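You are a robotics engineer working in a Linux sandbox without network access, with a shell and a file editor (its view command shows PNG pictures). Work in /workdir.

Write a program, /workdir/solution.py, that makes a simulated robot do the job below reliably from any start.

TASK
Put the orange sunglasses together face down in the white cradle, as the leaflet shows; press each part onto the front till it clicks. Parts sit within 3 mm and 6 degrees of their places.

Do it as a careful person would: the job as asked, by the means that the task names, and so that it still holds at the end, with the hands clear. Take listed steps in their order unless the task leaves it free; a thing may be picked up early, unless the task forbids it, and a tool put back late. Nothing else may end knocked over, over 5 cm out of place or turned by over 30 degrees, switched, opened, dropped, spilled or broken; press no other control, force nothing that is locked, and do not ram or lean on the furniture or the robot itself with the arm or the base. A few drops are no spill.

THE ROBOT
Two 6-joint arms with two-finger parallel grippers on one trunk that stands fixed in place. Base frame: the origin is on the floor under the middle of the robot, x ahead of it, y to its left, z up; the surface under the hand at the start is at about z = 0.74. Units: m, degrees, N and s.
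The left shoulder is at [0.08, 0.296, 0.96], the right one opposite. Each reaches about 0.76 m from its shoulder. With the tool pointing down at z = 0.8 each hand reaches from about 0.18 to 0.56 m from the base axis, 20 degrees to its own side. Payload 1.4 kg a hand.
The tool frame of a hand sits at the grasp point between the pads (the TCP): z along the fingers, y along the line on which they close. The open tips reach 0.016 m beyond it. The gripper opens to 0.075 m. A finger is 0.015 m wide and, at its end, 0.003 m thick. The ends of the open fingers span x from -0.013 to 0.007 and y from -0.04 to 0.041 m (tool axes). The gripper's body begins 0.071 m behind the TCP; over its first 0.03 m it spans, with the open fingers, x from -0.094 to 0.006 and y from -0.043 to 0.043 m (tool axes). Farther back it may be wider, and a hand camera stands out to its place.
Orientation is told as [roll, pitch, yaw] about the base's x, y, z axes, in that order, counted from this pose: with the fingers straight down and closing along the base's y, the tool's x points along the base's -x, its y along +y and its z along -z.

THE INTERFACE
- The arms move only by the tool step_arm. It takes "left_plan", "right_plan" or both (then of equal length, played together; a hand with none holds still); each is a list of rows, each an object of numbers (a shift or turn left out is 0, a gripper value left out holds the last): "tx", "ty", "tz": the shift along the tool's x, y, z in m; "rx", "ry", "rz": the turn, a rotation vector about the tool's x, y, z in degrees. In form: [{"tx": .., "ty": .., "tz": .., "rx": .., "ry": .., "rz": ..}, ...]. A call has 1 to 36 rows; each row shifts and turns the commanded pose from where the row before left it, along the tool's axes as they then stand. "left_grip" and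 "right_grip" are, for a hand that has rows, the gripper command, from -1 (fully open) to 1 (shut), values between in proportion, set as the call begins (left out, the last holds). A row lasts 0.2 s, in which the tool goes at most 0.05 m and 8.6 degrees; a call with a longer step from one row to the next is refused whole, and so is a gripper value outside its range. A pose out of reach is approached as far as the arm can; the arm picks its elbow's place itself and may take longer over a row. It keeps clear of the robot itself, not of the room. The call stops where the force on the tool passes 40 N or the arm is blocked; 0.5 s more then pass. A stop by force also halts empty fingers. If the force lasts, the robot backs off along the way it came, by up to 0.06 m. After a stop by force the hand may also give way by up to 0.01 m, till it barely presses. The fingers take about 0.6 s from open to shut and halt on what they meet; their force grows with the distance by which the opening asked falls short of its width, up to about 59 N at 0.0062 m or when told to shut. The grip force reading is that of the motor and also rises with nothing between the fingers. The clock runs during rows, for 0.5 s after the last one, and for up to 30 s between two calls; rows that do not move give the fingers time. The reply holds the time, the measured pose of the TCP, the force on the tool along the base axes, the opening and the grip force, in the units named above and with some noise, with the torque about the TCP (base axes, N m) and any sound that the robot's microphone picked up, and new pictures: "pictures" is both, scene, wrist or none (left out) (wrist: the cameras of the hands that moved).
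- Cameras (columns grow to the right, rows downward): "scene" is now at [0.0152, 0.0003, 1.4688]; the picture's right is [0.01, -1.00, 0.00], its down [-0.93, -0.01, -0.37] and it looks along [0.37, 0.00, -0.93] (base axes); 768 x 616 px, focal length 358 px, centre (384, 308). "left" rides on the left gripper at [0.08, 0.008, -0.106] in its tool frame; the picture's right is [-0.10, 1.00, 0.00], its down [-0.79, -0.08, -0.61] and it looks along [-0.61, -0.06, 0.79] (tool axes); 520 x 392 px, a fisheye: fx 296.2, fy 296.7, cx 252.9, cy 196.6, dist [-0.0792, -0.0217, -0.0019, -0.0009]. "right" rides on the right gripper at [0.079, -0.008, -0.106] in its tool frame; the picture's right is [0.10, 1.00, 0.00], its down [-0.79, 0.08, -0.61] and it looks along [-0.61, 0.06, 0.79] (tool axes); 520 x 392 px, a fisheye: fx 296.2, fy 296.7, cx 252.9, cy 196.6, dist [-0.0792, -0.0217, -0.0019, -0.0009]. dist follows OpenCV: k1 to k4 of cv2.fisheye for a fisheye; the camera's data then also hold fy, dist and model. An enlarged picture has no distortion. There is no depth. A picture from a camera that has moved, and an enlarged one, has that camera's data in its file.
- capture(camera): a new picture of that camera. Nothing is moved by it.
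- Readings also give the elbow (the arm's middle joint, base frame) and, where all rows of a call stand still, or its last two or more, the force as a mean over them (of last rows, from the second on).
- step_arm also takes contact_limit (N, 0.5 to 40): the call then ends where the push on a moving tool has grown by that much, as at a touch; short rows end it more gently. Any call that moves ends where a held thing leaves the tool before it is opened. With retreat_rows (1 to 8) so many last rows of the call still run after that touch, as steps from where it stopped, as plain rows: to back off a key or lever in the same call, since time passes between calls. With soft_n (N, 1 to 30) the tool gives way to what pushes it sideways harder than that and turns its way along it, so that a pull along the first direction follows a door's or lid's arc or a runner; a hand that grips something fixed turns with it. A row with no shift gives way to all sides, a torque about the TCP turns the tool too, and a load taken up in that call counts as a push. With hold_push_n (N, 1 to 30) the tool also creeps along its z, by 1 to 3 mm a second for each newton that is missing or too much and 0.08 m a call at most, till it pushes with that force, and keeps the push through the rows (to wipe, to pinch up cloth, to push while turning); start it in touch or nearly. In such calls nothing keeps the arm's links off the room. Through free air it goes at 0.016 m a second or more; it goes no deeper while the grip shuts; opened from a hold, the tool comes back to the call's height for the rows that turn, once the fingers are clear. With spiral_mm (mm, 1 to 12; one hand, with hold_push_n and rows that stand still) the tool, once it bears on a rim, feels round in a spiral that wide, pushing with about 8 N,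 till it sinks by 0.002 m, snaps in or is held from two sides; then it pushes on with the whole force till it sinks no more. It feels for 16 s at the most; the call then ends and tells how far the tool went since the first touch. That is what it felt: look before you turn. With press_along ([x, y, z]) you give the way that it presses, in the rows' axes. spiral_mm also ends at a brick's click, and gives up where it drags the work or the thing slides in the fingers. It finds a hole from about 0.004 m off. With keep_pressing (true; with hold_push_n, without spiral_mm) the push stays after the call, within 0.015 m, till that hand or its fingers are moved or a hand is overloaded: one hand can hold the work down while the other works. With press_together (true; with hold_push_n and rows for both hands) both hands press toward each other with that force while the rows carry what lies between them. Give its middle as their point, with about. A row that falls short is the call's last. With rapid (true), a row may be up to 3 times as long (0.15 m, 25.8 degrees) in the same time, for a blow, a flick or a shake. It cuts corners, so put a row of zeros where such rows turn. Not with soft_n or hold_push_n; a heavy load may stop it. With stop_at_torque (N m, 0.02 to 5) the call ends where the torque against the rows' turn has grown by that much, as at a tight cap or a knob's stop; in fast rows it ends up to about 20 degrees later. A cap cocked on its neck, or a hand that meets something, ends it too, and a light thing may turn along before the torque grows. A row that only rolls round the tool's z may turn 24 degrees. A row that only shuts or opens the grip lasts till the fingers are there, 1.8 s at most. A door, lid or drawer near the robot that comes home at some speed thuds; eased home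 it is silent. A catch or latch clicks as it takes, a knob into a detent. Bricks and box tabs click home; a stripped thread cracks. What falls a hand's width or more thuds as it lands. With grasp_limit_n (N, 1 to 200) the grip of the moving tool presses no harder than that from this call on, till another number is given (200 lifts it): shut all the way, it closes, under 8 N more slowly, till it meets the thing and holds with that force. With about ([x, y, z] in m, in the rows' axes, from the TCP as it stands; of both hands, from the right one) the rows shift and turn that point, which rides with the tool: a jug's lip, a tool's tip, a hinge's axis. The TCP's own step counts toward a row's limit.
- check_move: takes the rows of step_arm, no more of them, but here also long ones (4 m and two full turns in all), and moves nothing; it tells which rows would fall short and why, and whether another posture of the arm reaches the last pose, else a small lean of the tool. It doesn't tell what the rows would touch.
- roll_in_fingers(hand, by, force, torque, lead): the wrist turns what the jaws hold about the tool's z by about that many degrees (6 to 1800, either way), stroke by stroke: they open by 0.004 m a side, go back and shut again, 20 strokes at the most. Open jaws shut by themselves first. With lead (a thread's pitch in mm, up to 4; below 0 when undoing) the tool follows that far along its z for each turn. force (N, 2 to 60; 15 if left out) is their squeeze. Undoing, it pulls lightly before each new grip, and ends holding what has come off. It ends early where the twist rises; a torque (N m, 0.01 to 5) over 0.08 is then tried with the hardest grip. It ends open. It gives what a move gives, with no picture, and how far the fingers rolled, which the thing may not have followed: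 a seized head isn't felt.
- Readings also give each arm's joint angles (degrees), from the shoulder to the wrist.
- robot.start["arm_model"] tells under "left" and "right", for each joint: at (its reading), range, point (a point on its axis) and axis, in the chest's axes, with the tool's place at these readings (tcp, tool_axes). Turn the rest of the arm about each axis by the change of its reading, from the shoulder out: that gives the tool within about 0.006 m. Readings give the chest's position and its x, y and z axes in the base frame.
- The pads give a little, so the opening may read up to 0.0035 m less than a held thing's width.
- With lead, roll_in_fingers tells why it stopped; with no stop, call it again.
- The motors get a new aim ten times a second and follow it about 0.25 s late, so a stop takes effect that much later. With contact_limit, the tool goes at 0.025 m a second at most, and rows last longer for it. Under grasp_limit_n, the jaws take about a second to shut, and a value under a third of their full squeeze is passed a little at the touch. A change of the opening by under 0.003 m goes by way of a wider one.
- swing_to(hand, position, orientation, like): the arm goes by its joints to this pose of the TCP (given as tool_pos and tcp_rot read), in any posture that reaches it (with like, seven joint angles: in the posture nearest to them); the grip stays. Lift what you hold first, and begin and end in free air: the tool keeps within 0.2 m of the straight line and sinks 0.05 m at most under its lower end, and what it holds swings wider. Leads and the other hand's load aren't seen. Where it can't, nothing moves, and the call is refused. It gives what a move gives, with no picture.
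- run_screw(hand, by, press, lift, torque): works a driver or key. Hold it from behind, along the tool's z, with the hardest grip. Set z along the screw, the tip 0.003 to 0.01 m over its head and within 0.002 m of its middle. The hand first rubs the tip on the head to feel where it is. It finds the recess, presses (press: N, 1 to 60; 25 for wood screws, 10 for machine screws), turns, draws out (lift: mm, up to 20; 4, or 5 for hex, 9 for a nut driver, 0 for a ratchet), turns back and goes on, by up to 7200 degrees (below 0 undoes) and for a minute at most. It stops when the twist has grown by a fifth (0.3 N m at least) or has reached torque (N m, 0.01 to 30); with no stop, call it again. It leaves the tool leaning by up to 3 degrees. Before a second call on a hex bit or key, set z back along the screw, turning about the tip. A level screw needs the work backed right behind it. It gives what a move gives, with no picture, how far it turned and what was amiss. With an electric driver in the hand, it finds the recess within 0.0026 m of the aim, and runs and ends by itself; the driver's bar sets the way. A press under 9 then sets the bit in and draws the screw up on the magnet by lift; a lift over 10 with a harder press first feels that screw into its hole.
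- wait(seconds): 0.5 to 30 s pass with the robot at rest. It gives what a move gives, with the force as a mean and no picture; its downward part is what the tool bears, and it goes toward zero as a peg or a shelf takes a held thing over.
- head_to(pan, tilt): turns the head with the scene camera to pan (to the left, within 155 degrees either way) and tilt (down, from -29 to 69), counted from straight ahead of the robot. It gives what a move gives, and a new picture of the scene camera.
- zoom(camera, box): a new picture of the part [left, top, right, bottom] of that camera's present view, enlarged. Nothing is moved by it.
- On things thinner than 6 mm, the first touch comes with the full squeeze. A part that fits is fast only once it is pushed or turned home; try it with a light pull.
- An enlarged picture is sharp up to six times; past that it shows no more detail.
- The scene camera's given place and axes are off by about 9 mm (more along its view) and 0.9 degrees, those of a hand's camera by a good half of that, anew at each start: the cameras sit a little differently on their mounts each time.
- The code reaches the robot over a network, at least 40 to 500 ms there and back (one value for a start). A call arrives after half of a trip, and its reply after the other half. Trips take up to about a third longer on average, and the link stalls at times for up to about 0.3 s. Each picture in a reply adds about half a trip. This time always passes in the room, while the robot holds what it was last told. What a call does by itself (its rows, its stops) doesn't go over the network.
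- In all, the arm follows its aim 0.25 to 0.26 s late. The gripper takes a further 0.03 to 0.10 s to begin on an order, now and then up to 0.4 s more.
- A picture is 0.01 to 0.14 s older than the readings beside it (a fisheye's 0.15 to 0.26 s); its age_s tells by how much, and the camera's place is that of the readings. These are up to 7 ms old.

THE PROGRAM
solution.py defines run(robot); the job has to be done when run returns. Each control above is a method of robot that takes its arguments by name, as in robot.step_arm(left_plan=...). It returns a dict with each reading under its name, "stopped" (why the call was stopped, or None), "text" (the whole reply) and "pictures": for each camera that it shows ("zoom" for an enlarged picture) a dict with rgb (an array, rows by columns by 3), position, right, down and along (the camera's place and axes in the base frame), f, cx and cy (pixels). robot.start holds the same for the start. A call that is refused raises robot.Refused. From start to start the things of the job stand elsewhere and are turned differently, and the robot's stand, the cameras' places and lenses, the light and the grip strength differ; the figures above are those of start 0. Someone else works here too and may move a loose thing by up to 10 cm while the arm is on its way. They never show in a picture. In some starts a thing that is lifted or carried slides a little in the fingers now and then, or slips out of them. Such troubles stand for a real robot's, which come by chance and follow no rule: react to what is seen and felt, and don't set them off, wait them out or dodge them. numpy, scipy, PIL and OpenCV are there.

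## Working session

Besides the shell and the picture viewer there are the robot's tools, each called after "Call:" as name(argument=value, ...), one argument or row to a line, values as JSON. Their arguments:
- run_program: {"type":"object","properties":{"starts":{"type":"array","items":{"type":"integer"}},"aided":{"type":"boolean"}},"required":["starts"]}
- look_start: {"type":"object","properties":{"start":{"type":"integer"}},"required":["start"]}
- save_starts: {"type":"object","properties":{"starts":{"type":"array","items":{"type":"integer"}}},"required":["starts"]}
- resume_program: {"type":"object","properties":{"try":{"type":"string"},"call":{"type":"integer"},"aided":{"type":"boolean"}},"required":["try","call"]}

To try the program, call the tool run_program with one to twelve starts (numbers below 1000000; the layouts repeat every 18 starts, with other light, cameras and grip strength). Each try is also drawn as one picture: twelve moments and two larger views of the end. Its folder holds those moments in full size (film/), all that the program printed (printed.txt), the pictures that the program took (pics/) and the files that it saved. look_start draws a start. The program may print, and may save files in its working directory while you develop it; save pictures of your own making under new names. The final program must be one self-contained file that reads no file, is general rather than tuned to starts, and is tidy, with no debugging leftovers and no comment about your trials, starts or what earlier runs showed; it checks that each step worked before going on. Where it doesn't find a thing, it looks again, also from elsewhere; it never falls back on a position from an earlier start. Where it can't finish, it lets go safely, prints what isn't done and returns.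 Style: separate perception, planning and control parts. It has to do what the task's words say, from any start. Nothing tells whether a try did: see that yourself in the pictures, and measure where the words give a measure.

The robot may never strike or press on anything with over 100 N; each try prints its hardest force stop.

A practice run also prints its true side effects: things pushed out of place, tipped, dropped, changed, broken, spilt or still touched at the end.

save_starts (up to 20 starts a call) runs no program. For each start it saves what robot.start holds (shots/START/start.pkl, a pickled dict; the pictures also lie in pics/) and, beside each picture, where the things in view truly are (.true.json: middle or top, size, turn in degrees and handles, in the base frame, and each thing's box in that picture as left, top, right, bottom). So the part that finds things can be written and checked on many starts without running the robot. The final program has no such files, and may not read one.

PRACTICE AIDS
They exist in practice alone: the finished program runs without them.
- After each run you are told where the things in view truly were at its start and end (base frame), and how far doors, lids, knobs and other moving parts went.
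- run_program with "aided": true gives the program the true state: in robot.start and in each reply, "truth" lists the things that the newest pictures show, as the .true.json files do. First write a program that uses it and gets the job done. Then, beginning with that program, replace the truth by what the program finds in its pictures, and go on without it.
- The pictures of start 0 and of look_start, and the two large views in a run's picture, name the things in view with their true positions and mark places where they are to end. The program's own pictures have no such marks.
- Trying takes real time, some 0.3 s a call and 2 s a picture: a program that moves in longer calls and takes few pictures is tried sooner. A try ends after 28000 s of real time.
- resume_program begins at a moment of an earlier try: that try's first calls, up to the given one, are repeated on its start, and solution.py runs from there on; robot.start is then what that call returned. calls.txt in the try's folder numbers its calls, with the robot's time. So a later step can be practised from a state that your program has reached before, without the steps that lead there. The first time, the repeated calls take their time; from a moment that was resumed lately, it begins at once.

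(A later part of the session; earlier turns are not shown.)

```bash
cd /workdir && cat src/45_plan.py
```

```text
# ======================================================================================
# Planning: grips and routes
# ======================================================================================

DOWN = pose([[0, -1, 0], [-1, 0, 0], [0, 0, -1]])  # the tool over a part, its camera toward the part's -y
FINGER_CORNER = np.array([0.007, 0.0, 0.016])  # the lowest corner of a leaning fingertip
CLUTTER_Z = TABLE_Z + 0.04  # all but the temples and the leaflet lie under this height
LIFT = 0.028
FULL_OPENING = 0.0752
STOP_COST = 18.0  # of setting a part down to grip it anew, in degrees of strain


class Step:
    """A part to put in (lengths given in millimetres).

    It has a seat on the front, a depth by which it goes in, a height at which it hangs free of
    all, and a move from its seat (as seen from the hand) after which it would stand on the rim.
    """

    def __init__(self, kind, seat, depth, hover, beside=None):
        self.kind, self.seat, self.beside = kind, shift(*np.array(seat) * MM), beside
        self.depth, self.hover = depth * MM, hover * MM
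        self.name = {1: "right ", 0: "", -1: "left "}[np.sign(seat[0])] + kind.name


STEPS = [Step(FRONT, (0, 0, 0), WALL_Z, 7, turn("z", 5)),
         *[Step(LENS, (side * LENS_X, 0, LEDGE_Z), FACE_Z - LEDGE_Z, 14) for side in SIDES],
         Step(PAD, (0, 11.5, FACE_Z), PEG, 11, shift(0.004)),
         Step(BAR, (0, 26, FACE_Z), PEG, 16, shift(0, 0.007)),
         *[Step(TEMPLE, (-side * 67.5, 15, SOCKET_Z), TANG, 14, shift(0.0047)) for side in SIDES]]


def raised(place, height):
    return shift(z=height) @ place


class Grip:
    """A way to hold a part: the tool's pose in the part's frame, and the openings (given in millimetres).

    The fingers lean away from the hand's camera, and may roll to one side. Not every grip leaves
    room to put the part in its seat; the others serve to fetch it.
    """

    def __init__(self, heading, lean, forward, height, width=0, clearance=0, roll=0, fits_seat=True, reach=45):
        self.heading, self.lean, self.slant = heading, lean, max(lean, -2 * lean) + 2 * abs(roll)
        self.fits_seat, self.reach = fits_seat and not roll and lean >= 0, reach * MM
        height += abs(roll) / 8 + max(0, -lean) / 5
        self.width, self.opening = width * MM, (width + 2 * clearance) * MM
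        self.tool = (turn("z", heading) @ shift(0, forward * MM, height * MM) @ DOWN
                     @ turn("x", roll) @ turn("y", -lean) @ shift(*-FINGER_CORNER))
        self.standoff = self.tool @ shift(z=-self.reach)


def grips_of(kind, lean):
    """The grips on a kind of part at one lean."""
    sin, cos = np.sin(np.radians(lean)), np.cos(np.radians(lean))
    rolls = (0,) if lean % 10 else (0, 12, -12)
    if kind is FRONT and 0 <= lean <= 25:  # by the bridge, through the rims
        return [Grip(heading, lean, 0.15 * lean - 7, 0.3, 21.5, 6) for heading in (0, 180)]
    if kind is LENS and lean <= 25:  # by its long edges, or by its ends
        return ([Grip(heading, lean, 0.1 * lean - 7.5, 1.2, 40.7, 6) for heading in (90, -90)]
                + [Grip(heading, lean, 0.1 * lean - 7.5, 1.2, 51.7, 6, fits_seat=False) for heading in (0, 180)])
    if kind is PAD and lean <= 40:  # by its body, short of the legs
        return ([Grip(0, lean, 9 * sin / cos - 4, 3.5, 12.9, 7, roll) for roll in rolls]
                + [Grip(180, lean, min(0.36 * lean - 13.5, -7), 3.5, 12.9, 8, roll) for roll in rolls])
    if kind is BAR and lean <= 40:  # beside its middle, where the nose pad leaves room, or by an end
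        return ([Grip(heading, lean, 9 + 9.5 * sin / cos, 3.5, 9, 7) for heading in (90, -90)]
                + [Grip(heading, lean, -26, 3.5, 9, 7, roll, False) for heading in (90, -90) for roll in rolls]
                + [Grip(heading, lean, 28, 3.5, 9, 7, 0, False) for heading in (90, -90) if lean <= 10])
    if kind is TEMPLE and lean >= 10:  # as low as its hook allows
        return [Grip(heading, lean, 8 * sin - 7 * cos, 74 - 7 * sin - 8 * cos, 5, 13, reach=85) for heading in (0, 180)]
    return []


class Load:
    """A part in the fingers: its pose in the tool's frame, how it was taken, and the opening that holds it."""

    def __init__(self, kind, place, grip, source, width):
        self.kind, self.place, self.grip, self.source, self.width = kind, place, grip, source, width
        self.gauged = False  # whether a touch has shown how far it reaches out of the fingers

    def squared(self):
        """The pose with the part's flat sides laid against the pads."""
        if self.kind in (FRONT, LENS):
            return self.place
        ideal, pinch = inverse(self.grip.tool), self.grip.tool @ shift(*FINGER_CORNER)
        off = to_twist(shift(*-FINGER_CORNER) @ self.place @ pinch) * [1, 0, 1, 0, 1, 0]
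        return shift(*FINGER_CORNER) @ from_twist(off) @ shift(*-FINGER_CORNER) @ ideal

    def slack(self, slide, swivel):
        """How the part may move, along and about its own axes: flat sides keep lying against the pads."""
        if self.kind in (FRONT, LENS):
            return np.r_[slide, swivel, swivel, 0.05]
        if self.kind is TEMPLE:  # a swivel looks like a slide, and is told from it by touch
            return np.array([0.001, 0.0002, 0.002, 0.002, 0.015, 0.005])
        across = np.abs(self.grip.tool[:3, 1]) > 0.7
        return np.r_[np.where(across, 0.001, slide), np.where(across, swivel, [0.015, 0.015, 0.03])]

    def move_foot(self, by):
        """Corrects the pose by a shift in the tool's frame. A temple does that by swivelling between the pads."""
        swivel = (by @ self.place[:3, 1]) / self.grip.tool[2, 3] * (self.kind is TEMPLE)
        self.place = shift(*by) @ self.place @ turn("x", np.degrees(swivel))

    def box(self):
        points = apply(self.place, self.kind.whole.points)
        return np.array([points.min(0), points.max(0)])


def hand_boxes(opening):
    """Boxes round the fingertips, the fingers, the body, the wrist and the camera (tool frame)."""
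    half = opening / 2
    return [np.array(box) for box in (
        [[-0.015, -half - 0.005, 0.005], [0.008, half + 0.005, 0.016]],
        [[-0.035, -half - 0.010, -0.015], [0.008, half + 0.010, 0.005]],
        [[-0.054, -half - 0.018, -0.035], [0.008, half + 0.018, -0.015]],
        [[-0.075, -half - 0.027, -0.065], [0.008, half + 0.027, -0.035]],
        [[-0.096, -0.046, -0.280], [0.012, 0.046, -0.065]],
        [[0.012, -0.025, -0.135], [0.105, 0.025, -0.088]])]


def corners_at(tools, boxes):
    """For each pose of the tool, where the corners of its boxes are."""
    corners = np.array([[x, y, z] for box in boxes for x in box[:, 0] for y in box[:, 1] for z in box[:, 2]])
    return corners @ tools[:, :3, :3].transpose(0, 2, 1) + tools[:, None, :3, 3]


def leaflet_points(foot):
    across, up = np.meshgrid(np.linspace(-0.5, 0.5, 22), np.linspace(0, 1, 15))
    points = np.stack([across * LEAFLET_WIDTH, up * LEAFLET_DEPTH / 2, up * LEAFLET_HEIGHT], -1)
    return apply(foot, points.reshape(-1, 3))


def gap_to(obstacles, tools, boxes):
    """For each pose of the tool, the least distance from its boxes to the obstacles' points."""
    gaps = np.ones(len(tools))
    if len(obstacles):
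        local = ((obstacles[None] - tools[:, None, :3, 3]) @ tools[:, :3, :3]).astype(np.float32)
        for low, high in np.float32(boxes):
            outside = np.maximum(np.maximum(low - local, local - high), 0)
            gaps = np.minimum(gaps, np.sqrt(np.einsum("tpc,tpc->tp", outside, outside).min(1)))
    return gaps


def clears_body(chain, angles, boxes):
    """For each posture, whether the boxes keep off the plate that the arms stand on, and off the shoulders."""
    x, y, z = np.moveaxis(corners_at(chain.forward(angles, as_read=True)[0], boxes), -1, 0)
    plate = (x < 0.168) & (z < 0.848)
    shoulder = (np.hypot(np.maximum(x - 0.08, 0), np.abs(y) - 0.296) < 0.056 - 0.25 * np.abs(z - 0.965)) & (z < 1.04)
    return ~np.any(plate | shoulder, 1)


def height_to_spare(tools, boxes):
    """How far the boxes keep over the low things, but for a cone round each end of the way."""
    paths = corners_at(tools, boxes)
    floor = np.full(paths.shape[:2], CLUTTER_Z + 0.012)
    for end in (paths[0], paths[-1]):
        away = np.linalg.norm(paths[..., :2] - end[:, :2], axis=2)
        floor = np.minimum(floor, end[:, 2] - 0.003 + 1.2 * np.maximum(away - 0.015, 0))
    return (paths[..., 2] - floor).min()


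def between(postures, step):
    """Postures along straight lines through the given ones, at most step degrees apart."""
    legs = [np.linspace(a, b, int(np.abs(b - a).max() / step) + 2)[1:] for a, b in zip(postures, postures[1:])]
    return np.vstack([postures[0], *legs])


def plan_route(chain, start, goal, boxes, obstacles):
    """The lowest way from one posture to another that keeps clear of everything, or None."""
    def detour(part, shoulder, elbow):
        return np.clip(start + part * (goal - start) + [0, -shoulder, elbow, shoulder - elbow, 0, 0], *chain.limits)

    routes = [[start, goal]] + [[start, detour(ease, shoulder, elbow), detour(1 - ease, shoulder, elbow), goal]
                                for shoulder, elbow in DETOURS for ease in (0.15, 0.0)]
    ends = gap_to(obstacles, chain.forward([start, goal])[0], boxes)
    for wanted in (0.03, 0.012):
        for route in routes:
            postures = between(route, 2.0)
            tools = chain.forward(postures)[0]
            from_ends = np.linalg.norm(tools[:, None, :3, 3] - tools[[0, -1], :3, 3], axis=2)
            needed = np.minimum(wanted, (0.7 * ends + 0.3 * from_ends).min(1))
            if (height_to_spare(tools, boxes) >= 0 and np.all(gap_to(obstacles, tools, boxes) >= needed)
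                    and np.all(clears_body(chain, postures, boxes) | (from_ends.min(1) < 0.02))):
                return route
    return None


DETOURS = sorted(((shoulder, elbow) for shoulder in (2, 5, 8, 12, 18, 26, 36, 48) for elbow in (-12, 0, 10, 22, 36, 52)),
                 key=lambda item: item[0] + 0.3 * abs(item[1] - 0.5 * item[0]))


def strain_of(chain, tools, opening, obstacles):
    """How awkward each pose of the tool is for the arm, in degrees; infinite where it won't do.

    A nearly straight elbow counts as awkward, as the arm then stops less exactly.
    """
    flat = tools.reshape(-1, 4, 4)
    angles, reached = chain.solve(flat)
    spare = np.minimum(angles - chain.limits[0], chain.limits[1] - angles).min(1)
    strain = np.maximum(0, 8 - spare) + 0.7 * np.maximum(0, EASY_ELBOW_BEND - angles[:, 2])
    boxes = hand_boxes(opening)
    if reached.any():
        reached[reached] = (gap_to(obstacles, flat[reached], boxes) > 0.01) & clears_body(chain, angles[reached], boxes)
    return np.where(reached, strain, np.inf).reshape(tools.shape[:-2])


def crowding(clutter, tools, opening):
    """For each pose of the tool, how deep the low things reach into the wedge of its fingers."""
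    x, y, z = np.moveaxis((clutter[None] - tools[:, None, :3, 3]) @ tools[:, :3, :3], -1, 0)
    back = FINGER_CORNER[2] - z
    depths = [back, 0.007 - x, 0.73 * (x + 0.004 + 0.94 * back), opening / 2 + 0.003 + 0.27 * back - np.abs(y)]
    return np.max(np.min(depths, 0) + 0.003, 1, initial=0)


class Transfer:
    """A hand and a grip that take a part from its source to its seat, or to a stop on the way."""

    def __init__(self, hand, grip, source, stop, cost):
        self.hand, self.grip, self.source, self.stop, self.cost = hand, grip, source, stop, cost


def easiest_transfer(hands, kind, source, seat, stops, obstacles, clutter, failed):
    """The first of the easiest series of up to three transfers, or None. What keeps failing is shunned."""
    grips = [grip for lean in range(-15, 60, 5) for grip in grips_of(kind, lean)]
    flips = [turn("z", flip) for flip in range(0, 360, kind.period)]
    places = np.array([[place @ flip for flip in flips] for place in (source, seat, *stops)])
    tools = places[:, :, None] @ np.array([grip.tool for grip in grips])
    tools = np.stack([tools, raised(tools, LIFT), tools @ shift(z=-grips[0].reach)])
    strains = np.array([strain_of(hand.chain, tools, grips[0].opening, obstacles).max(0) for hand in hands])
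    strains += [0.5 * grip.slant for grip in grips]  # by hand, place, flip and grip
    crowded = crowding(clutter, tools[0, 0].reshape(-1, 4, 4), grips[0].opening).reshape(len(flips), -1)
    strains[:, 0] += np.minimum(crowded / MM * 8, 100)
    strains[:, 0] += [[[25 * sum(tried.hand is hand and tried.grip.heading == grip.heading for tried in failed[1:])
                        for grip in grips]] for hand in hands]
    strains[:, 1] = np.where([grip.fits_seat for grip in grips], 2.5 * strains[:, 1], np.inf)
    costs = 0.4 * (strains.min(2)[:, :, None] + strains[:, None, :, 0])  # by hand, from, to and grip
    legs = costs.min((0, 3))
    onward = legs[:, 1] + STOP_COST
    onward = np.minimum(onward, (legs + onward).min(1) + STOP_COST)
    onward[:2] = np.inf, 0
    totals = costs[:, 0] + onward[:, None]
    hand, stop, grip = np.unravel_index(np.argmin(totals), totals.shape)
    if not np.isfinite(totals.min()):
        return None
    return Transfer(hands[hand], grips[grip], places[0, np.argmin(strains[hand, 0, :, grip])],
                    None if stop == 1 else places[stop, 0], totals.min())


def plan_transfer(hands, kind, source, seat, spots, obstacles, clutter, failed):
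    """The way to take a part to its seat: directly if that is easy, else by a free spot of the table."""
    direct = easiest_transfer(hands, kind, source, seat, [], obstacles, clutter, failed)
    if direct and direct.cost < STOP_COST + 5 or kind is TEMPLE:
        return direct
    stops = [shift(*spot) @ turn("z", yaw) @ shift(*-kind.shape.middle[:2])
             for spot in spots for yaw in range(0, kind.period, 30)]
    return easiest_transfer(hands, kind, source, seat, stops, obstacles, clutter, failed)


def plan_viewpoint(chain, point, obstacles, headings=(0, 25, -25, 50, -50, 90, -90)):
    """A pose of the tool from which its camera sees a point past the open fingertips, or None."""
    outward = point[:2] - chain.points[0, :2]
    bearing = np.degrees(np.arctan2(outward[1], outward[0]))
    tools = np.array([shift(*point) @ turn("z", bearing - 90 + heading) @ DOWN @ turn("y", -lean) @ shift(-0.01, 0, -0.085)
                      for lean in range(0, 45, 10) for heading in headings])
    usable = np.isfinite(strain_of(chain, tools, FULL_OPENING + 0.03, obstacles))
    return tools[np.argmax(usable)] if usable.any() else None
```

```bash
cd /workdir && cat src/60_job.py
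```

```text
# ======================================================================================
# Control: getting about over the table
# ======================================================================================

class Bench:
    """The hands and the table, with what is known to stand on it."""

    def __init__(self, robot):
        self.hands = [Hand(robot, side) for side in ("left", "right")]
        self.parks = {hand: hand.chain.solve(shift(0.22, side * 0.5, 0.96) @ turn("z", -90) @ DOWN)[0][0]
                      for hand, side in zip(self.hands, SIDES)}
        self.scene = Scene(robot)
        self.work = None
        self.loose_temples = []
        self.busy = None  # the hand that is out over the table

    def obstacles(self, but=None):
        """Points on the tall things."""
        temples = self.loose_temples + [self.work.place_of(step) for step in self.work.done if step.kind is TEMPLE]
        clouds = [apply(place, TEMPLE.shape.points[::20]) for place in temples
                  if but is None or np.linalg.norm(place[:3, 3] - but[:3, 3]) > 0.03]
        return np.vstack([leaflet_points(self.scene.leaflet), *clouds])

    def move(self, hand, angles, opening=None):
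        boxes = hand_boxes(max(opening or 0, hand.opening)) + ([hand.load.box()] if hand.load else [])
        route = plan_route(hand.chain, hand.angles, angles, boxes, self.obstacles())
        if route is None:
            raise Trouble(f"the {hand.side} hand has no free way")
        hand.follow(route, opening)

    def park(self):
        if self.busy:
            self.move(self.busy, self.parks[self.busy])
            self.busy = None

    def travel(self, hand, goal, opening=None):
        if self.busy is not hand:
            self.park()
        self.busy = hand
        self.move(hand, hand.chain.solve(goal)[0][0], opening)

    def view_work(self, hand):
        viewpoint = plan_viewpoint(hand.chain, self.work.cradle[:3, 3], self.obstacles())
        if viewpoint is None:
            raise Trouble(f"the {hand.side} hand can't look at the cradle")
        self.travel(hand, viewpoint, FULL_OPENING)

    def look_round(self, first=0):
        """Clears the view and looks at the table with the head in one pose after another."""
        self.park()
        for pan, tilt in np.roll(HEAD_POSES, -first, 0).tolist():
            self.scene.look(pan, tilt)
            yield self.scene

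    def calibrate(self, hand):
        for openings in ((FULL_OPENING, 0.038, 0.012), (0.06, 0.03, 0.008)):
            sights = []
            for opening in openings:
                hand.open_to(opening)
                sights.append(hand.eye.finger_sight())
            if hand.eye.calibrate(sights):
                return
        raise Trouble(f"the {hand.side} camera doesn't make out its fingers")

    def survey(self):
        """Learns where the fixed and the tall things are, and how the arms and cameras err."""
        for hand in self.hands:
            hand.follow([hand.angles, self.parks[hand]])
            self.calibrate(hand)
        cradles = []
        for scene in self.look_round():
            cradles = cradles or scene.find(CRADLE)
            self.loose_temples = max(self.loose_temples, scene.find(TEMPLE, 2), key=len)
            if cradles and scene.leaflet is not None and len(self.loose_temples) == 2:
                break
        if not cradles or self.scene.leaflet is None:
            raise Trouble("the cradle or the leaflet is not to be seen")
        self.work = Work(cradles[0])
        note('cradle', pw(self.work.cradle))
        for hand in self.hands[::-1]:
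            self.view_work(hand)
            hand.eye.balance_colours()
            seen = [hand.eye.locate_work(self.work, span, tilt) for span, tilt in ((0.05, 0.06), (0.012, 0.03))]
            if seen[-1] is None:
                raise Trouble(f"the {hand.side} camera doesn't find the cradle")
            note('cradle', pw(seen[-1]), np.round(hand.chain.errors * np.r_[[57.3] * 6, 1e3, 1e3], 1))

    def find_loose(self, kind, failures):
        """The pose of the next part of a kind. After a failure it may lie askew in the cradle."""
        def ignore(point):
            fitted = [middle_of(kind, self.work.place_of(step)) for step in self.work.done if step.kind is kind]
            return (any(np.linalg.norm((point - middle)[:2]) < 0.02 for middle in fitted)
                    or self.work.holds(point) and not failures)

        def wanted(kind):
            return sum(step.kind is kind for step in STEPS if step not in self.work.done)

        for scene in self.look_round(failures // 2):
            found = scene.find(kind, wanted(kind), ignore)
            if kind is TEMPLE:
                self.loose_temples = found or self.loose_temples
            elif not all(scene.shows(TEMPLE, place) for place in self.loose_temples):
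                self.loose_temples = scene.find(TEMPLE, wanted(TEMPLE), self.work.holds) or self.loose_temples
                note('temples moved', [pw(place) for place in self.loose_temples])
            note('found', [pw(place) for place in found])
            if found:
                return max(found, key=lambda place: (self.work.holds(place[:3, 3]), place[1, 3]))
        raise Trouble(f"no {kind.name} is to be seen")


# ======================================================================================
# Control: handling one part
# ======================================================================================

GRIP_FORCE, PRESS_FORCE = 40, 24
RUN_UP_TOP, MOUTH = 0.026, 0.0025  # heights over a seat and over its rim
FIRST_DEPTH = 0.0065  # a part is sent no deeper till it is seen to have gone in
FLEX, SAG = 0.0005, 0.0004  # how the hand gives way to a touch, and toward the robot as it sinks
DEEPEST_LENS = 0.0036
NUDGES = [(0, 0), (0, 0), (0, 1), (0, -1), (0, 0), (1, 0), (-1, 0), (0, 2), (0, -2)]  # millimetres


class Handling:
    """One hand taking one part to its seat."""

    def __init__(self, bench, step, transfer):
        self.bench, self.work, self.step, self.kind = bench, bench.work, step, step.kind
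        self.hand, self.grip, self.source = transfer.hand, transfer.grip, transfer.source
        self.seat = self.work.place_of(step)  # as the hand last saw it

    # ---- taking it up and putting it down

    def locate(self, span, yaws=(0,)):
        """Sees the part anew where it stands."""
        seen = self.hand.eye.locate(self.kind, self.source, span, yaws)
        if seen is None:
            raise Trouble(f"the {self.kind.name} is not where it was")
        note('seen', tw(inverse(seen @ self.grip.tool) @ self.hand.tool))
        self.source = raised(levelled(seen), seen[2, 3])
        return seen

    def spot(self):
        """Finds the part from the standoff, at whichever height it turns out to rest."""
        guess, yaws = self.source, (0,) if self.kind is TEMPLE else (-8, -4, 0, 4, 8)
        for height in sorted(self.kind.rests, key=lambda rest: abs(rest - guess[2, 3])):
            self.source = self.bench.scene.at_height(self.kind, guess, height)
            with suppress(Trouble):
                return self.locate(0.025, yaws)
        raise Trouble(f"the {self.kind.name} is not where it was")

    def sound(self):
        """Touches the table round a part that is too small to show its height."""
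        hand = self.hand
        if not hand.land(hand.tip_height - TABLE_Z - 0.002):
            raise Trouble("the fingers don't reach the table")
        self.source = raised(levelled(self.source), hand.tip_height + FLEX)
        note('sounded', round((self.source[2, 3] - TABLE_Z) * 1e3, 1))
        return self.locate(0.006)

    def straddle(self):
        """Brings the open fingers round the part; gives its pose."""
        hand, grip, upright = self.hand, self.grip, self.kind is TEMPLE
        self.bench.travel(hand, self.source @ grip.standoff, grip.opening)
        place = self.spot()
        hand.settle(place @ grip.standoff if upright else raised(place @ grip.tool, 0.015))
        place = self.locate(0.006)
        if self.kind is PAD:
            hand.swoop(raised(place @ grip.tool, 0.002), 0.026)
            place = self.sound()
        for _ in range(3):
            goal = place @ grip.tool
            hand.swoop(goal, *((grip.reach, -goal[:3, 2], 0.008) if upright else (0.028,)))
            place = self.locate(0.004)
            if hand.is_at(place @ grip.tool, *{TEMPLE: (0.0022, 0.0025), LENS: (0.002, 0.001)}.get(self.kind, ())):
                break
        return place

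    def pick(self):
        hand = self.hand
        place = self.straddle()
        hand.shut(GRIP_FORCE)
        if abs(hand.opening + 0.0007 - self.grip.width) > 0.0035:
            raise Trouble(f"the fingers missed the {self.kind.name}")
        load = hand.load = Load(self.kind, inverse(hand.tool) @ place, self.grip, place, hand.opening)
        load.place = load.squared()
        self.bench.loose_temples = [other for other in self.bench.loose_temples
                                    if np.linalg.norm(other[:3, 3] - place[:3, 3]) > 0.04 or self.kind is not TEMPLE]
        hand.glide(raised(hand.tool, LIFT))
        self.follow_load((0.002, 0.002, 0.002 if self.kind is LENS else 0.0005), 0.015, 0.0)

    def follow_load(self, slide=(0.002, 0.002, 0.002), swivel=0.04, least=0.001):
        """Looks at the part in the fingers, and takes its new pose if it has slid by more than the least."""
        load, eye = self.hand.load, self.hand.eye
        fit = eye.measure_load(load, slide, swivel)
        before, after = (apply(inverse(eye.mount) @ place, self.kind.shape.points) for place in (load.place, fit.place))
        slid = np.linalg.norm(unit(after) * np.linalg.norm(before, axis=1)[:, None] - before, axis=1).mean()
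        note('load', round(fit.support, 2), round(slid * 1e3, 1), load.width, tw(inverse(load.place) @ fit.place), tw(load.grip.tool @ fit.place))
        if fit.support < 0.5:
            raise Trouble(f"the {self.kind.name} doesn't sit in the fingers as it should")
        if slid >= least:
            load.place, load.gauged = fit.place, False

    def set_down(self, place):
        hand = self.hand
        self.bench.travel(hand, raised(place @ inverse(hand.load.place), LIFT))
        hand.settle(raised(place @ inverse(hand.load.place), 0.006 + TANG * MM * (self.kind is TEMPLE)))
        hand.land(self.hand.tool[2, 3] - (place @ inverse(hand.load.place))[2, 3])
        hand.release()

    # ---- putting it in

    def look(self):
        """Sees the seat anew; gives the pose of the load in its frame."""
        front = self.hand.eye.locate_work(self.work)
        if front is None:
            raise Trouble("the cradle is not to be seen")
        self.seat = front @ self.step.seat
        lies = inverse(self.seat) @ self.hand.tool @ self.hand.load.place
        note('look', tw(lies), *self.hand.eye.swells, tw(self.work.play)[[0, 1, 5]], self.hand.reading('ft_force')[2], 'TOUCH' * int(self.hand.lag > 0))
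        return lies

    def hover(self, offset, gap, tolerance, rehearsed):
        """Brings the load to hang a gap over the rim, moved by an offset from its seat; gives its height."""
        hand, step = self.hand, self.step
        arm = 0.7 * self.kind.shape.points[:, 0].max()
        height = step.depth + gap if rehearsed else max(step.hover, step.depth + gap)
        aim = self.seat @ offset @ inverse(hand.load.place)
        for looks in range(8):
            hand.swoop(raised(aim, height), RUN_UP_TOP - height)
            lies = self.look()
            off = inverse(offset) @ lies
            miss = np.linalg.norm(apply(off, [[-arm, 0, 0], [arm, 0, 0]])[:, :2] - [[-arm, 0], [arm, 0]], axis=1).max()
            low = height < step.depth + gap + 0.0015
            if self.clicked() or low and miss < tolerance * (1 + looks / 5) and abs(lies[2, 3] - height) < gap:
                break
            goal = raised(self.seat @ offset @ inverse(hand.load.place), height)
            aim = raised(hand.aim_for(goal, 1.0 if miss > 0.0012 else 0.65), -height)
            if miss < 0.002:
                height = step.depth + gap
        return lies[2, 3]

    def gauge(self):
        """Stands the load on the rim beside its seat.

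        A picture tells badly how far away a small thing is, which would put it off sideways as much as in
        height. On the rim its height is known, so its pose can be set right along the camera's ray.
        """
        hand, step = self.hand, self.step
        facing = turn("z", self.grip.heading)
        height = self.hover(facing @ step.beside @ inverse(facing), 0.0045, 0.0015, False)
        if not hand.land(height - hand.lag - step.depth):
            raise Trouble(f"the {self.kind.name} touches nothing")
        self.set_on_rim(self.look())

    def set_on_rim(self, lies):
        """Corrects the load's pose, which was seen to lie so while it stood on the rim."""
        hand, load = self.hand, self.hand.load
        error = np.clip(self.step.depth - lies[2, 3], -0.015, 0.015)
        ray = unit(load.place[:3, 3] - hand.eye.mount[:3, 3])
        load.move_foot(ray * error / (UP @ hand.tool[:3, :3] @ ray))
        load.gauged = True
        note('gauged', round(error * 1e3, 1))

    def clicked(self):
        return self.hand.robot.clicks > 0

    def insert(self):
        """Lowers the load into its seat and lets go."""
        hand, step = self.hand, self.step
        self.bench.travel(hand, raised(self.seat @ inverse(hand.load.place), LIFT))
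        hand.robot.clicks = 0
        lead = shift(y=SAG * (self.kind is FRONT))
        for tries, nudge in enumerate(NUDGES):
            self.follow_load()
            if self.kind is LENS and (self.grip.tool @ hand.load.place)[2, 3] > DEEPEST_LENS:
                raise Trouble("the fingertips stand out under the lens")
            if not tries:
                self.look()
            if step.beside is not None and (not hand.load.gauged or tries == len(NUDGES) // 2):
                self.gauge()
            height = self.hover(lead @ shift(*np.array(nudge) * MM), MOUTH, 0.0005, hand.load.gauged or tries > 0)
            if self.clicked() or self.lower(height):
                return hand.release()
            hand.glide(raised(hand.tool, LIFT))
        raise Trouble(f"the {self.kind.name} doesn't go in")

    def lower(self, height):
        """Takes the load down from a height, and presses it if the grip allows that; tells if it may be let go."""
        hand, depth = self.hand, self.step.depth
        hand.descend(max(0.001, height - hand.lag - depth + min(depth + 0.001, FIRST_DEPTH)))
        note('down', round(hand.lag * 1e3, 1), hand.reading('ft_force'), 'clicks', hand.robot.clicks, 'elbow', hand.angles[2])
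        if self.kind is LENS or self.clicked():
            return True
        lies = self.look()
        height = apply(lies, self.kind.shape.points * [1, 1, 0])[:, 2].max()
        if height > max(0.65 * depth, depth - 0.0025):
            if hand.lag > TOUCH_LAG and lies[2, 3] > depth + 0.0003:
                self.set_on_rim(lies)
            return False
        if self.kind is not FRONT:
            hand.press(PRESS_FORCE, height + 0.003, self.clicked)
        return self.kind is not TEMPLE or self.clicked()

    def press_home(self):
        """Presses on the middle of the part with the shut fingertips."""
        hand = self.hand
        top = self.kind.shape.points[:, 2].max() / MM + 0.6
        touch = self.seat @ Grip(self.grip.heading, self.grip.lean, -5, top).tool
        hand.open_to(0.0)
        hand.settle(raised(touch, 0.007))
        hand.descend(hand.tool[2, 3] - touch[2, 3] + 0.002)
        note('finger', round(hand.lag * 1e3, 1), hand.reading('ft_force'), hand.robot.clicks)
        hand.press(PRESS_FORCE, self.step.depth + 0.004, self.clicked)
        hand.glide(raised(hand.tool, LIFT))

    def check_front(self, strict):
        """Makes sure that the front lies within the walls of the cradle."""
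        self.bench.view_work(self.hand)
        fits = self.hand.eye.inspect_front(self.work)
        if fits is None:
            raise Trouble("the cradle is not to be seen")
        flat, leaning = fits
        note('front', round(flat.support, 2), tw(flat.place), round(leaning.support, 2), tw(leaning.place))
        off, lean = np.abs(flat.place[:2, 3]).max(), tilt_of(leaning.place)
        if off > (0.0014 if strict else 0.0025) or lean > (3.5 if strict else 5) or flat.support < (0.72 if strict else 0.5):
            raise Trouble("the front lies on the cradle's wall")
        self.work.play = levelled(flat.place)


# ======================================================================================
# Control: the job
# ======================================================================================

MOST_FAILURES, MOST_STOPS = 5, 3


class Job:
    """Takes the leaflet's steps one by one, checking each."""

    def __init__(self, robot):
        self.bench = Bench(Link(robot))

    def plan(self, step, source, failed, may_stop):
        bench, kind = self.bench, step.kind
        spots = bench.scene.free_spots(0.03 + np.abs(kind.shape.points[:, :2]).max()) if may_stop else []
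        transfer = plan_transfer(bench.hands, kind, source, bench.work.place_of(step), spots,
                                 bench.obstacles(source), bench.scene.clutter(kind, source), failed)
        if transfer is None:
            raise Trouble(f"the {kind.name} is out of reach")
        note('==', step.name, transfer.hand.side, 'lean', transfer.grip.lean, 'heading', transfer.grip.heading, 'cost', round(transfer.cost), transfer.stop is not None and pw(transfer.stop))
        return transfer

    def recover(self, handling):
        """Puts back what is still held, or else draws the open fingers out of the way."""
        hand = handling.hand
        hand.play([STILL] * 2)
        if hand.load:
            hand.glide(raised(hand.tool, LIFT))
            handling.set_down(hand.load.source)
        else:
            hand.open_to(max(hand.opening, handling.grip.opening))
            hand.glide(hand.tool @ shift(z=-handling.grip.reach))

    def carry_out(self, step):
        failures, stops, failed, source = 0, 0, [], None
        while True:
            handling = None
            try:
                if source is None:
                    source = self.bench.find_loose(step.kind, failures)
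                transfer = self.plan(step, source, failed, stops < MOST_STOPS + failures)
                handling = Handling(self.bench, step, transfer)
                handling.pick()
                if transfer.stop is not None:
                    handling.set_down(transfer.stop)
                    source, stops = transfer.stop, stops + 1
                    continue
                handling.insert()
                if step.kind is FRONT:
                    return handling.check_front(strict=failures < 2)
                if step.kind is not TEMPLE and not handling.clicked():
                    handling.press_home()
                if not handling.clicked():
                    raise Trouble(f"the {step.name} didn't click")
                return
            except Trouble as trouble:
                note('TROUBLE', trouble)
                source, failures = None, failures + 1
                if handling:
                    failed.append(handling)
                    with suppress(Trouble):
                        self.recover(handling)
                if failures == MOST_FAILURES:
                    raise

    def do(self):
        undone = list(STEPS)
        try:
            self.bench.survey()
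            for step in STEPS:
                self.carry_out(step)
                self.bench.work.done.append(undone.pop(0))
        except Trouble as trouble:
            print(f"Stopped, as {trouble}. Not fitted: {', '.join(step.name for step in undone)}.")
        with suppress(Trouble):
            self.bench.park()


def run(robot):
    Job(robot).do()
```

```bash
cd /workdir && cat src/35_eye.py src/50_hand.py
```

```text
# ======================================================================================
# Perception: measuring with a hand's camera
# ======================================================================================

LEAST_FIELD = 0.075  # a closer look would show the shapes' flaws rather than more detail
FLAT = (0.002, 0.002, 1e-4, 1e-3, 1e-3, 0.03)  # the slack of a thing that can only slide on a plane


def levelled(place):
    return shift(*place[:2, 3]) @ turn("z", yaw_of(place))


def find_shoulder(view, place):
    """How far below its supposed place a temple ends: the grey tang breaks the orange along its near edge."""
    heights = np.arange(0.035, -0.025, -0.0002)
    near = np.sign(inverse(place)[1, 3]) * 0.005
    line = np.c_[np.zeros_like(heights), np.full_like(heights, near), heights]
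    tone = view.lookup(view.tone("orange"), view.project(apply(place, line)))
    ends = heights[tone < 0.55 * np.median(tone[:80])]
    return -ends[0] if len(ends) else 0.0


class Work:
    """The cradle and what has been put together in it so far."""

    def __init__(self, cradle):
        self.cradle = cradle
        self.play = np.eye(4)  # how the front lies in the cradle
        self.done = []  # the steps whose parts are in

    def place_of(self, step):
        return self.cradle @ self.play @ step.seat

    def holds(self, point):
        """Whether a point lies over the cradle."""
        return bool(np.all(np.abs(apply(inverse(self.cradle), point)[:2]) < [0.088, 0.046]))

    def sights(self, view, place, hidden):
        """Sights of the cradle, the front and its lenses, for the cradle at a pose in the camera's frame."""
        def covering(shapes, mask):
            drawn = np.zeros_like(mask)
            for shape, seat in shapes:
                shape.draw(view, place @ seat, drawn)
            return mask | widened(drawn, view.focal / 150)

        if not self.done:
            return [(CRADLE.shape, view, hidden)]
        glazed = [np.sign(step.seat[0, 3]) for step in self.done if step.kind is LENS]
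        front = front_shape([side for side in SIDES if side not in glazed], WALL_Z + 0.5, self.play)
        hidden = covering([(step.kind.shape, self.play @ step.seat) for step in self.done
                           if step.kind not in (FRONT, LENS)], hidden)
        walls = (CRADLE.shape, view, front.draw(view, place, hidden.copy()))
        if not glazed:
            return [walls, (front, view, hidden)]
        lenses, sockets = glazing_shape(glazed, self.play), Shape(socket_prisms(self.play), "orange", spacing=20)
        return [walls, (front, view, covering([(lenses, np.eye(4))], hidden)),
                (lenses, view, covering([(sockets, np.eye(4))], hidden))]


class Eye:
    """The camera of a hand."""

    def __init__(self, robot, hand):
        self.robot, self.hand = robot, hand
        self.optics = View(robot.start["pictures"][hand.side])
        self.given_mount = inverse(hand.read_tool) @ self.optics.camera
        self.mount = self.given_mount
        self.balance = 1.0

    def capture(self):
        return View(self.robot.capture(camera=self.hand.side)["pictures"][self.hand.side], self.balance)

    def enlarge(self, points, margin):
        """An enlarged picture of points that are given in the base frame."""
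        points = apply(inverse(self.camera), points)
        least = LEAST_FIELD * self.optics.focal / np.linalg.norm(points.mean(0))
        box = self.optics.box_around(points, margin, max(least, 80))
        return View(self.robot.zoom(camera=self.hand.side, box=box)["pictures"]["zoom"], self.balance)

    def balance_colours(self):
        self.balance = self.balance * self.capture().balance()

    @property
    def camera(self):
        return self.hand.tool @ self.mount

    def covered(self, view, load=None):
        """A mask of what the gripper hides, and the load in it."""
        tool = inverse(self.mount)
        mask = finger_shape(self.hand.opening + 0.0005, whole=True).draw(view, tool)
        if load:
            load.kind.whole.draw(view, tool @ load.place, mask)
        return widened(mask, 2 + view.focal / 200)

    def finger_sight(self):
        """An enlarged picture of the fingertips as they stand, with their roots masked."""
        given = inverse(self.given_mount)
        tips = np.array([[0.007, -0.042, 0.016], [0.007, 0.042, 0.016], [0.007, 0.0, -0.024]])
        box = self.optics.box_around(apply(given, tips), 0.012, 80)
        view = View(self.robot.zoom(camera=self.hand.side, box=box)["pictures"]["zoom"])
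        roots = np.zeros(view.size[::-1], np.uint8)
        roots[int(view.project(apply(given, tips[2]))[1]):] = 1
        return finger_shape(self.hand.opening), view, roots

    def calibrate(self, sights):
        """Finds how the camera sits on the hand from sights of the fingers; tells whether it did."""
        given = inverse(self.given_mount)
        slack = (0.004,) * 3 + (0.006,) * 3
        first = acquire(sights[:1], given, 0.016, (0,), slack)
        fit = refine(sights, first.place, given, slack, (14, 10, 8, 5, 3, 3, 2))
        note('calib', round(fit.support, 2), tw(given @ inverse(fit.place)))
        if fit.support > 0.6:
            self.mount = inverse(fit.place)
        return fit.support > 0.6

    def learn(self, fit, cradle):
        """Corrects the arm's model by a fit of the cradle."""
        seen = self.camera @ fit.place
        axes = np.kron(np.eye(2), seen[:3, :3])
        spread = np.array([0.003, 0.003, 0.002, 0.005, 0.005, 0.01])
        doubt = np.linalg.inv(fit.information / 10 + np.eye(6)) + np.diag(spread ** 2)
        self.hand.chain.learn(self.hand.angles, seen, cradle, axes @ doubt @ axes.T)

    def locate(self, kind, expected, span, yaws=(0,)):
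        """The pose of a part that stands level, within span, or None. Its size tells its height, if it is big."""
        view = self.enlarge(apply(expected, kind.shape.points), span + 0.008)
        camera = self.camera
        slack = (0.02, 0.02, 0.0003 if kind in (PAD, TEMPLE) else 0.004, 0.01, 0.01, 0.02 if kind is TEMPLE else 0.3)
        fit = acquire([(kind.shape, view, self.covered(view))], inverse(camera) @ expected, span, yaws, slack,
                      level=True)
        note('locate', round(fit.support, 2), fit.count, pw(camera @ fit.place))
        return camera @ fit.place if fit.support > 0.55 and fit.count > 40 else None

    def fit_work(self, view, work, hidden, span, tilt):
        """The fit of the cradle with what is in it, or None. It corrects the arm's model, too."""
        expected = inverse(self.camera) @ work.cradle
        slack = (0.02, 0.02, 0.003 + span / 4, tilt, tilt, 0.2)
        yaws = (0,) if span < 0.02 else (-8, -4, 0, 4, 8)
        sights = work.sights(view, expected, hidden)
        rough = acquire(sights[1:] + sights[:1], expected, span, yaws, slack, len(yaws) // 2 + 1)
        fit = refine(work.sights(view, rough.place, hidden), rough.place, expected, slack, (4, 3, 2, 2))
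        note(None, self, (round(fit.support, 2), tw(inverse(expected) @ fit.place)))
        if fit.support < 0.55 or fit.count < 80:
            return None
        self.learn(fit, work.cradle)
        return fit

    def locate_work(self, work, span=0.012, tilt=0.015):
        """The pose of the front, or of its place in the empty cradle, as this hand sees it; or None."""
        view = self.capture()
        hidden = self.covered(view, self.hand.load)
        fit = self.fit_work(view, work, hidden, span, tilt)
        if fit is None or not work.done:
            return fit and self.camera @ fit.place
        sights = work.sights(view, fit.place, hidden)
        walls = refine(sights[:1], fit.place, fit.place, (0.002, 0.002, 0.001, 0.005, 0.005, 0.03), (4, 3, 2))
        front = refine(sights[1:], walls.place, walls.place, FLAT, (6, 4, 3, 2))
        if front.support < 0.5:
            front = acquire(sights[1:], walls.place, 0.02, (-8, -4, 0, 4, 8), FLAT, level=True)
        note(None, self, (*self.swells, round(walls.support, 2), round(front.support, 2)))
        if front.support < 0.5:
            return None
        place = front.place @ work.play
        work.play = levelled(inverse(walls.place) @ place)
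        return self.camera @ place

    def inspect_front(self, work):
        """The fits, in the cradle's frame, of the front if it lies flat and if it may lean; or None."""
        view = self.enlarge(apply(work.cradle, CRADLE.shape.points), 0.008)
        hidden = self.covered(view)
        cradle = self.fit_work(view, work, hidden, 0.012, 0.02)
        if cradle is None:
            return None
        sights = [(front_shape(above=WALL_Z + 0.5), view, hidden)]
        flat = acquire(sights, cradle.place, 0.008, (0,), FLAT, level=True)
        leaning = refine(sights, flat.place, flat.place, (0.003, 0.003, 0.003, 0.1, 0.1, 0.05))
        for fit in (flat, leaning):
            fit.place = inverse(cradle.place) @ fit.place
        return flat, leaning

    def measure_load(self, load, slide, swivel):
        """The fit, in the tool's frame, of the part in the fingers, which may have moved by about so much."""
        shape = load.kind.shape
        view = self.enlarge(apply(self.hand.tool @ load.place, shape.points[shape.points[:, 2] < 0.06]), 0.012)
        sights, expected = [(shape, view, self.covered(view))], inverse(self.mount) @ load.place
        if load.kind is TEMPLE:
            expected = expected @ shift(z=-find_shoulder(view, expected))
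        fit = refine(sights, expected, expected, load.slack(slide, swivel), (12, 8, 5, 3, 3, 2))
        for span, slack in ((0.008, load.slack(slide, swivel)), (0.015, load.slack([0.005] * 3, 0.2))):
            if fit.support < 0.7:
                moved = acquire(sights, expected, span, (0,), slack, keep=1)
                fit = moved if moved.support > fit.support + 0.15 else fit
        fit.place = self.mount @ fit.place
        return fit

# ======================================================================================
# Control: one arm with its gripper
# ======================================================================================

STILL = {"tz": 0.0}
SWING = np.array([1.4, 0, 0, 0, 1.4, 1.4])  # takes up the play and friction of the joints that a lift leaves alone
TOUCH_LAG, TOUCH_FORCE = 0.002, 6.0  # a tool that trails its aim so far, or bears so much, rests on something


class Trouble(Exception):
    """A step did not work out; the job looks again and retries."""


class Link:
    """Passes calls on to the robot, and counts the clicks that it hears."""

    def __init__(self, robot):
        self.robot, self.start, self.clicks = robot, robot.start, 0

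    def __getattr__(self, name):
        def call(**arguments):
            try:
                reply = getattr(self.robot, name)(**arguments)
            except self.robot.Refused as refusal:
                raise Trouble(f"{name} was refused: {refusal}") from refusal
            self.clicks += sum(line.startswith("heard") and ("snap" in line or "click" in line)
                               for line in reply["text"].splitlines())
            return reply

        return call


def row_between(start, end):
    step = inverse(start) @ end
    return dict(zip(("tx", "ty", "tz", "rx", "ry", "rz"),
                    map(float, np.r_[step[:3, 3], np.degrees(rotation_vector(step))])))


def rows_between(start, end, step):
    """Rows along a straight line, each at most step metres long."""
    twist = to_twist(inverse(start) @ end)
    count = int(max(np.linalg.norm(twist[:3]) / step, np.linalg.norm(twist[3:]) / (3 * step))) + 1
    places = [start @ from_twist(twist * part) for part in np.linspace(0, 1, count + 1)]
    return [row_between(a, b) for a, b in zip(places, places[1:])]


class Hand:
    """Moves one tool. Poses are true ones, as far as the chain's errors are known."""

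    def __init__(self, robot, side):
        self.robot, self.side = robot, side
        self.chain = Chain(robot.start, side)
        self.reply = robot.start
        self.eye = Eye(robot, self)
        self.load = None
        self.bound_for = None  # after a descent, where the tool would read if nothing held it back

    def reading(self, name):
        return self.reply[f"{self.side}_{name}"]

    @property
    def angles(self):
        return np.array(self.reading("joint angles"))[JOINTS]

    @property
    def opening(self):
        return self.reading("opening")

    @property
    def read_tool(self):
        rotation = Rotation.from_euler("xyz", self.reading("tcp_rot"), degrees=True).as_matrix()
        return pose(rotation @ np.diag([-1.0, 1.0, -1.0]), self.reading("tool_pos"))

    @property
    def tool(self):
        return self.chain.correction(self.angles) @ self.read_tool

    @property
    def tip_height(self):
        half = self.opening / 2 + 0.002
        return apply(self.tool, [[x, y, 0.016] for x in (-0.004, 0.007) for y in (-half, half)])[:, 2].min()

    @property
    def origin(self):
        """The pose, as read, from which the next rows count."""
        return self.read_tool if self.bound_for is None else self.bound_for

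    @property
    def lag(self):
        return self.read_tool[2, 3] - self.origin[2, 3]

    def as_read(self, goal):
        return inverse(self.chain.correction(self.chain.solve(goal)[0])) @ goal

    def play(self, rows, opening=None, **options):
        """Runs rows; it is trouble if the robot stops them or the load gets lost."""
        if opening is not None:
            options[f"{self.side}_grip"] = float(np.clip(1 - 2 * opening / FULL_OPENING, -1, 1))
        if any(row is not STILL for row in rows):
            self.bound_for = None
        for first in range(0, len(rows), 36):
            self.reply = self.robot.step_arm(**{f"{self.side}_plan": rows[first:first + 36]}, **options)
            if self.load and self.opening < self.load.width - 0.003:
                lost, self.load = self.load, None
                raise Trouble(f"the {lost.kind.name} slipped out of the fingers")
            if "out of reach" in self.reply["text"]:
                raise Trouble(f"the {self.side} hand fell short")
            if self.reply["stopped"]:
                raise Trouble(f"the {self.side} hand was stopped: {self.reply['stopped']}")

    def follow(self, route, opening=None):
        """Goes through postures."""
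        tools = self.chain.forward(between(route, 3.5), as_read=True)[0]
        rows = [row for a, b in zip(tools, tools[1:]) for row in rows_between(a, b, 0.045)]
        self.play(rows + [STILL] * 2, opening)

    def glide(self, goal, step=0.008):
        """Goes along a straight line."""
        self.play(rows_between(self.origin, self.as_read(goal), step) + [STILL] * 2)

    def swoop(self, aim, run_up, way=UP, step=0.004):
        """Comes in on a pose briskly and from the same side in every joint, so that friction repeats."""
        top = shift(*way * run_up) @ aim
        angles = self.chain.solve(top)[0]
        here, aside = self.chain.forward(np.vstack([angles, angles + SWING]), as_read=True)[0]
        start, top, end = self.origin, self.as_read(top), self.as_read(aim)
        aside = top @ inverse(here) @ aside
        out = shift(*way * max(0.0, way @ (top - start)[:3, 3])) @ start
        self.play(rows_between(start, out, 0.012) + rows_between(out, aside, 0.02) + [STILL]
                  + rows_between(aside, top, 0.02) + [STILL]
                  + rows_between(top, end, step) + [STILL] * 2)
        short = (self.read_tool - end)[2, 3]
        if short > TOUCH_LAG and self.reading("ft_force")[2] > TOUCH_FORCE:
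            self.bound_for = raised(self.read_tool, -short)

    def aim_for(self, goal, gain):
        """A pose that makes up for that part of the present miss of a goal."""
        return self.tool @ from_twist(gain * to_twist(inverse(self.tool) @ goal))

    def is_at(self, goal, sideways=0.0016, in_height=0.0016):
        miss = (self.tool - goal)[:3, 3]
        return np.linalg.norm(miss[:2]) < sideways and abs(miss[2]) < in_height

    def settle(self, goal):
        """Comes down on a goal till the readings agree with it."""
        for gain in (1.0, 1.0, 0.7, 0.6):
            self.swoop(self.aim_for(goal, gain), 0.014)
            if self.is_at(goal):
                break

    def descend(self, distance):
        """Goes on straight down. Whatever holds the tool back is pressed the harder, the farther this goes."""
        start = self.origin
        sent = self.chain.correction(self.angles) @ start
        end = self.as_read(raised(sent, -distance)) @ inverse(self.as_read(sent)) @ start
        self.play(rows_between(start, end, 0.0025) + [STILL] * 2)
        self.bound_for = end

    def land(self, gap):
        """Goes down till it rests on what is thought to lie so far below; tells whether it does."""
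        for distance in [gap + 0.0035] + [0.0025] * 6:
            self.descend(distance)
            note('land', round(self.lag * 1e3, 1), self.reading('ft_force'))
            if self.lag > TOUCH_LAG:
                return True
        return False

    def press(self, force, travel, done):
        """Presses down harder and harder till it is done, or till the force or the travel is used up."""
        floor = self.read_tool[2, 3] - travel
        while (not done() and self.reading("ft_force")[2] < force and self.lag < force / 1200
               and self.read_tool[2, 3] > floor):
            self.descend(0.004)
            note('press', round(self.lag * 1e3, 1), self.reading('ft_force'), self.robot.clicks)

    def shut(self, force):
        self.play([STILL] * 8, 0.0, grasp_limit_n=force)

    def open_to(self, opening):
        self.play([STILL] * 4, opening)

    def release(self):
        """Takes the pressure off, lets go of the load and draws back."""
        if self.lag > TOUCH_LAG:
            self.glide(self.tool)
        load, self.load = self.load, None
        self.open_to(load.width + (0.02 if load.kind is TEMPLE else 0.007))
        self.glide(self.tool @ shift(z=-load.grip.reach) if load.kind is TEMPLE else raised(self.tool, LIFT))
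```

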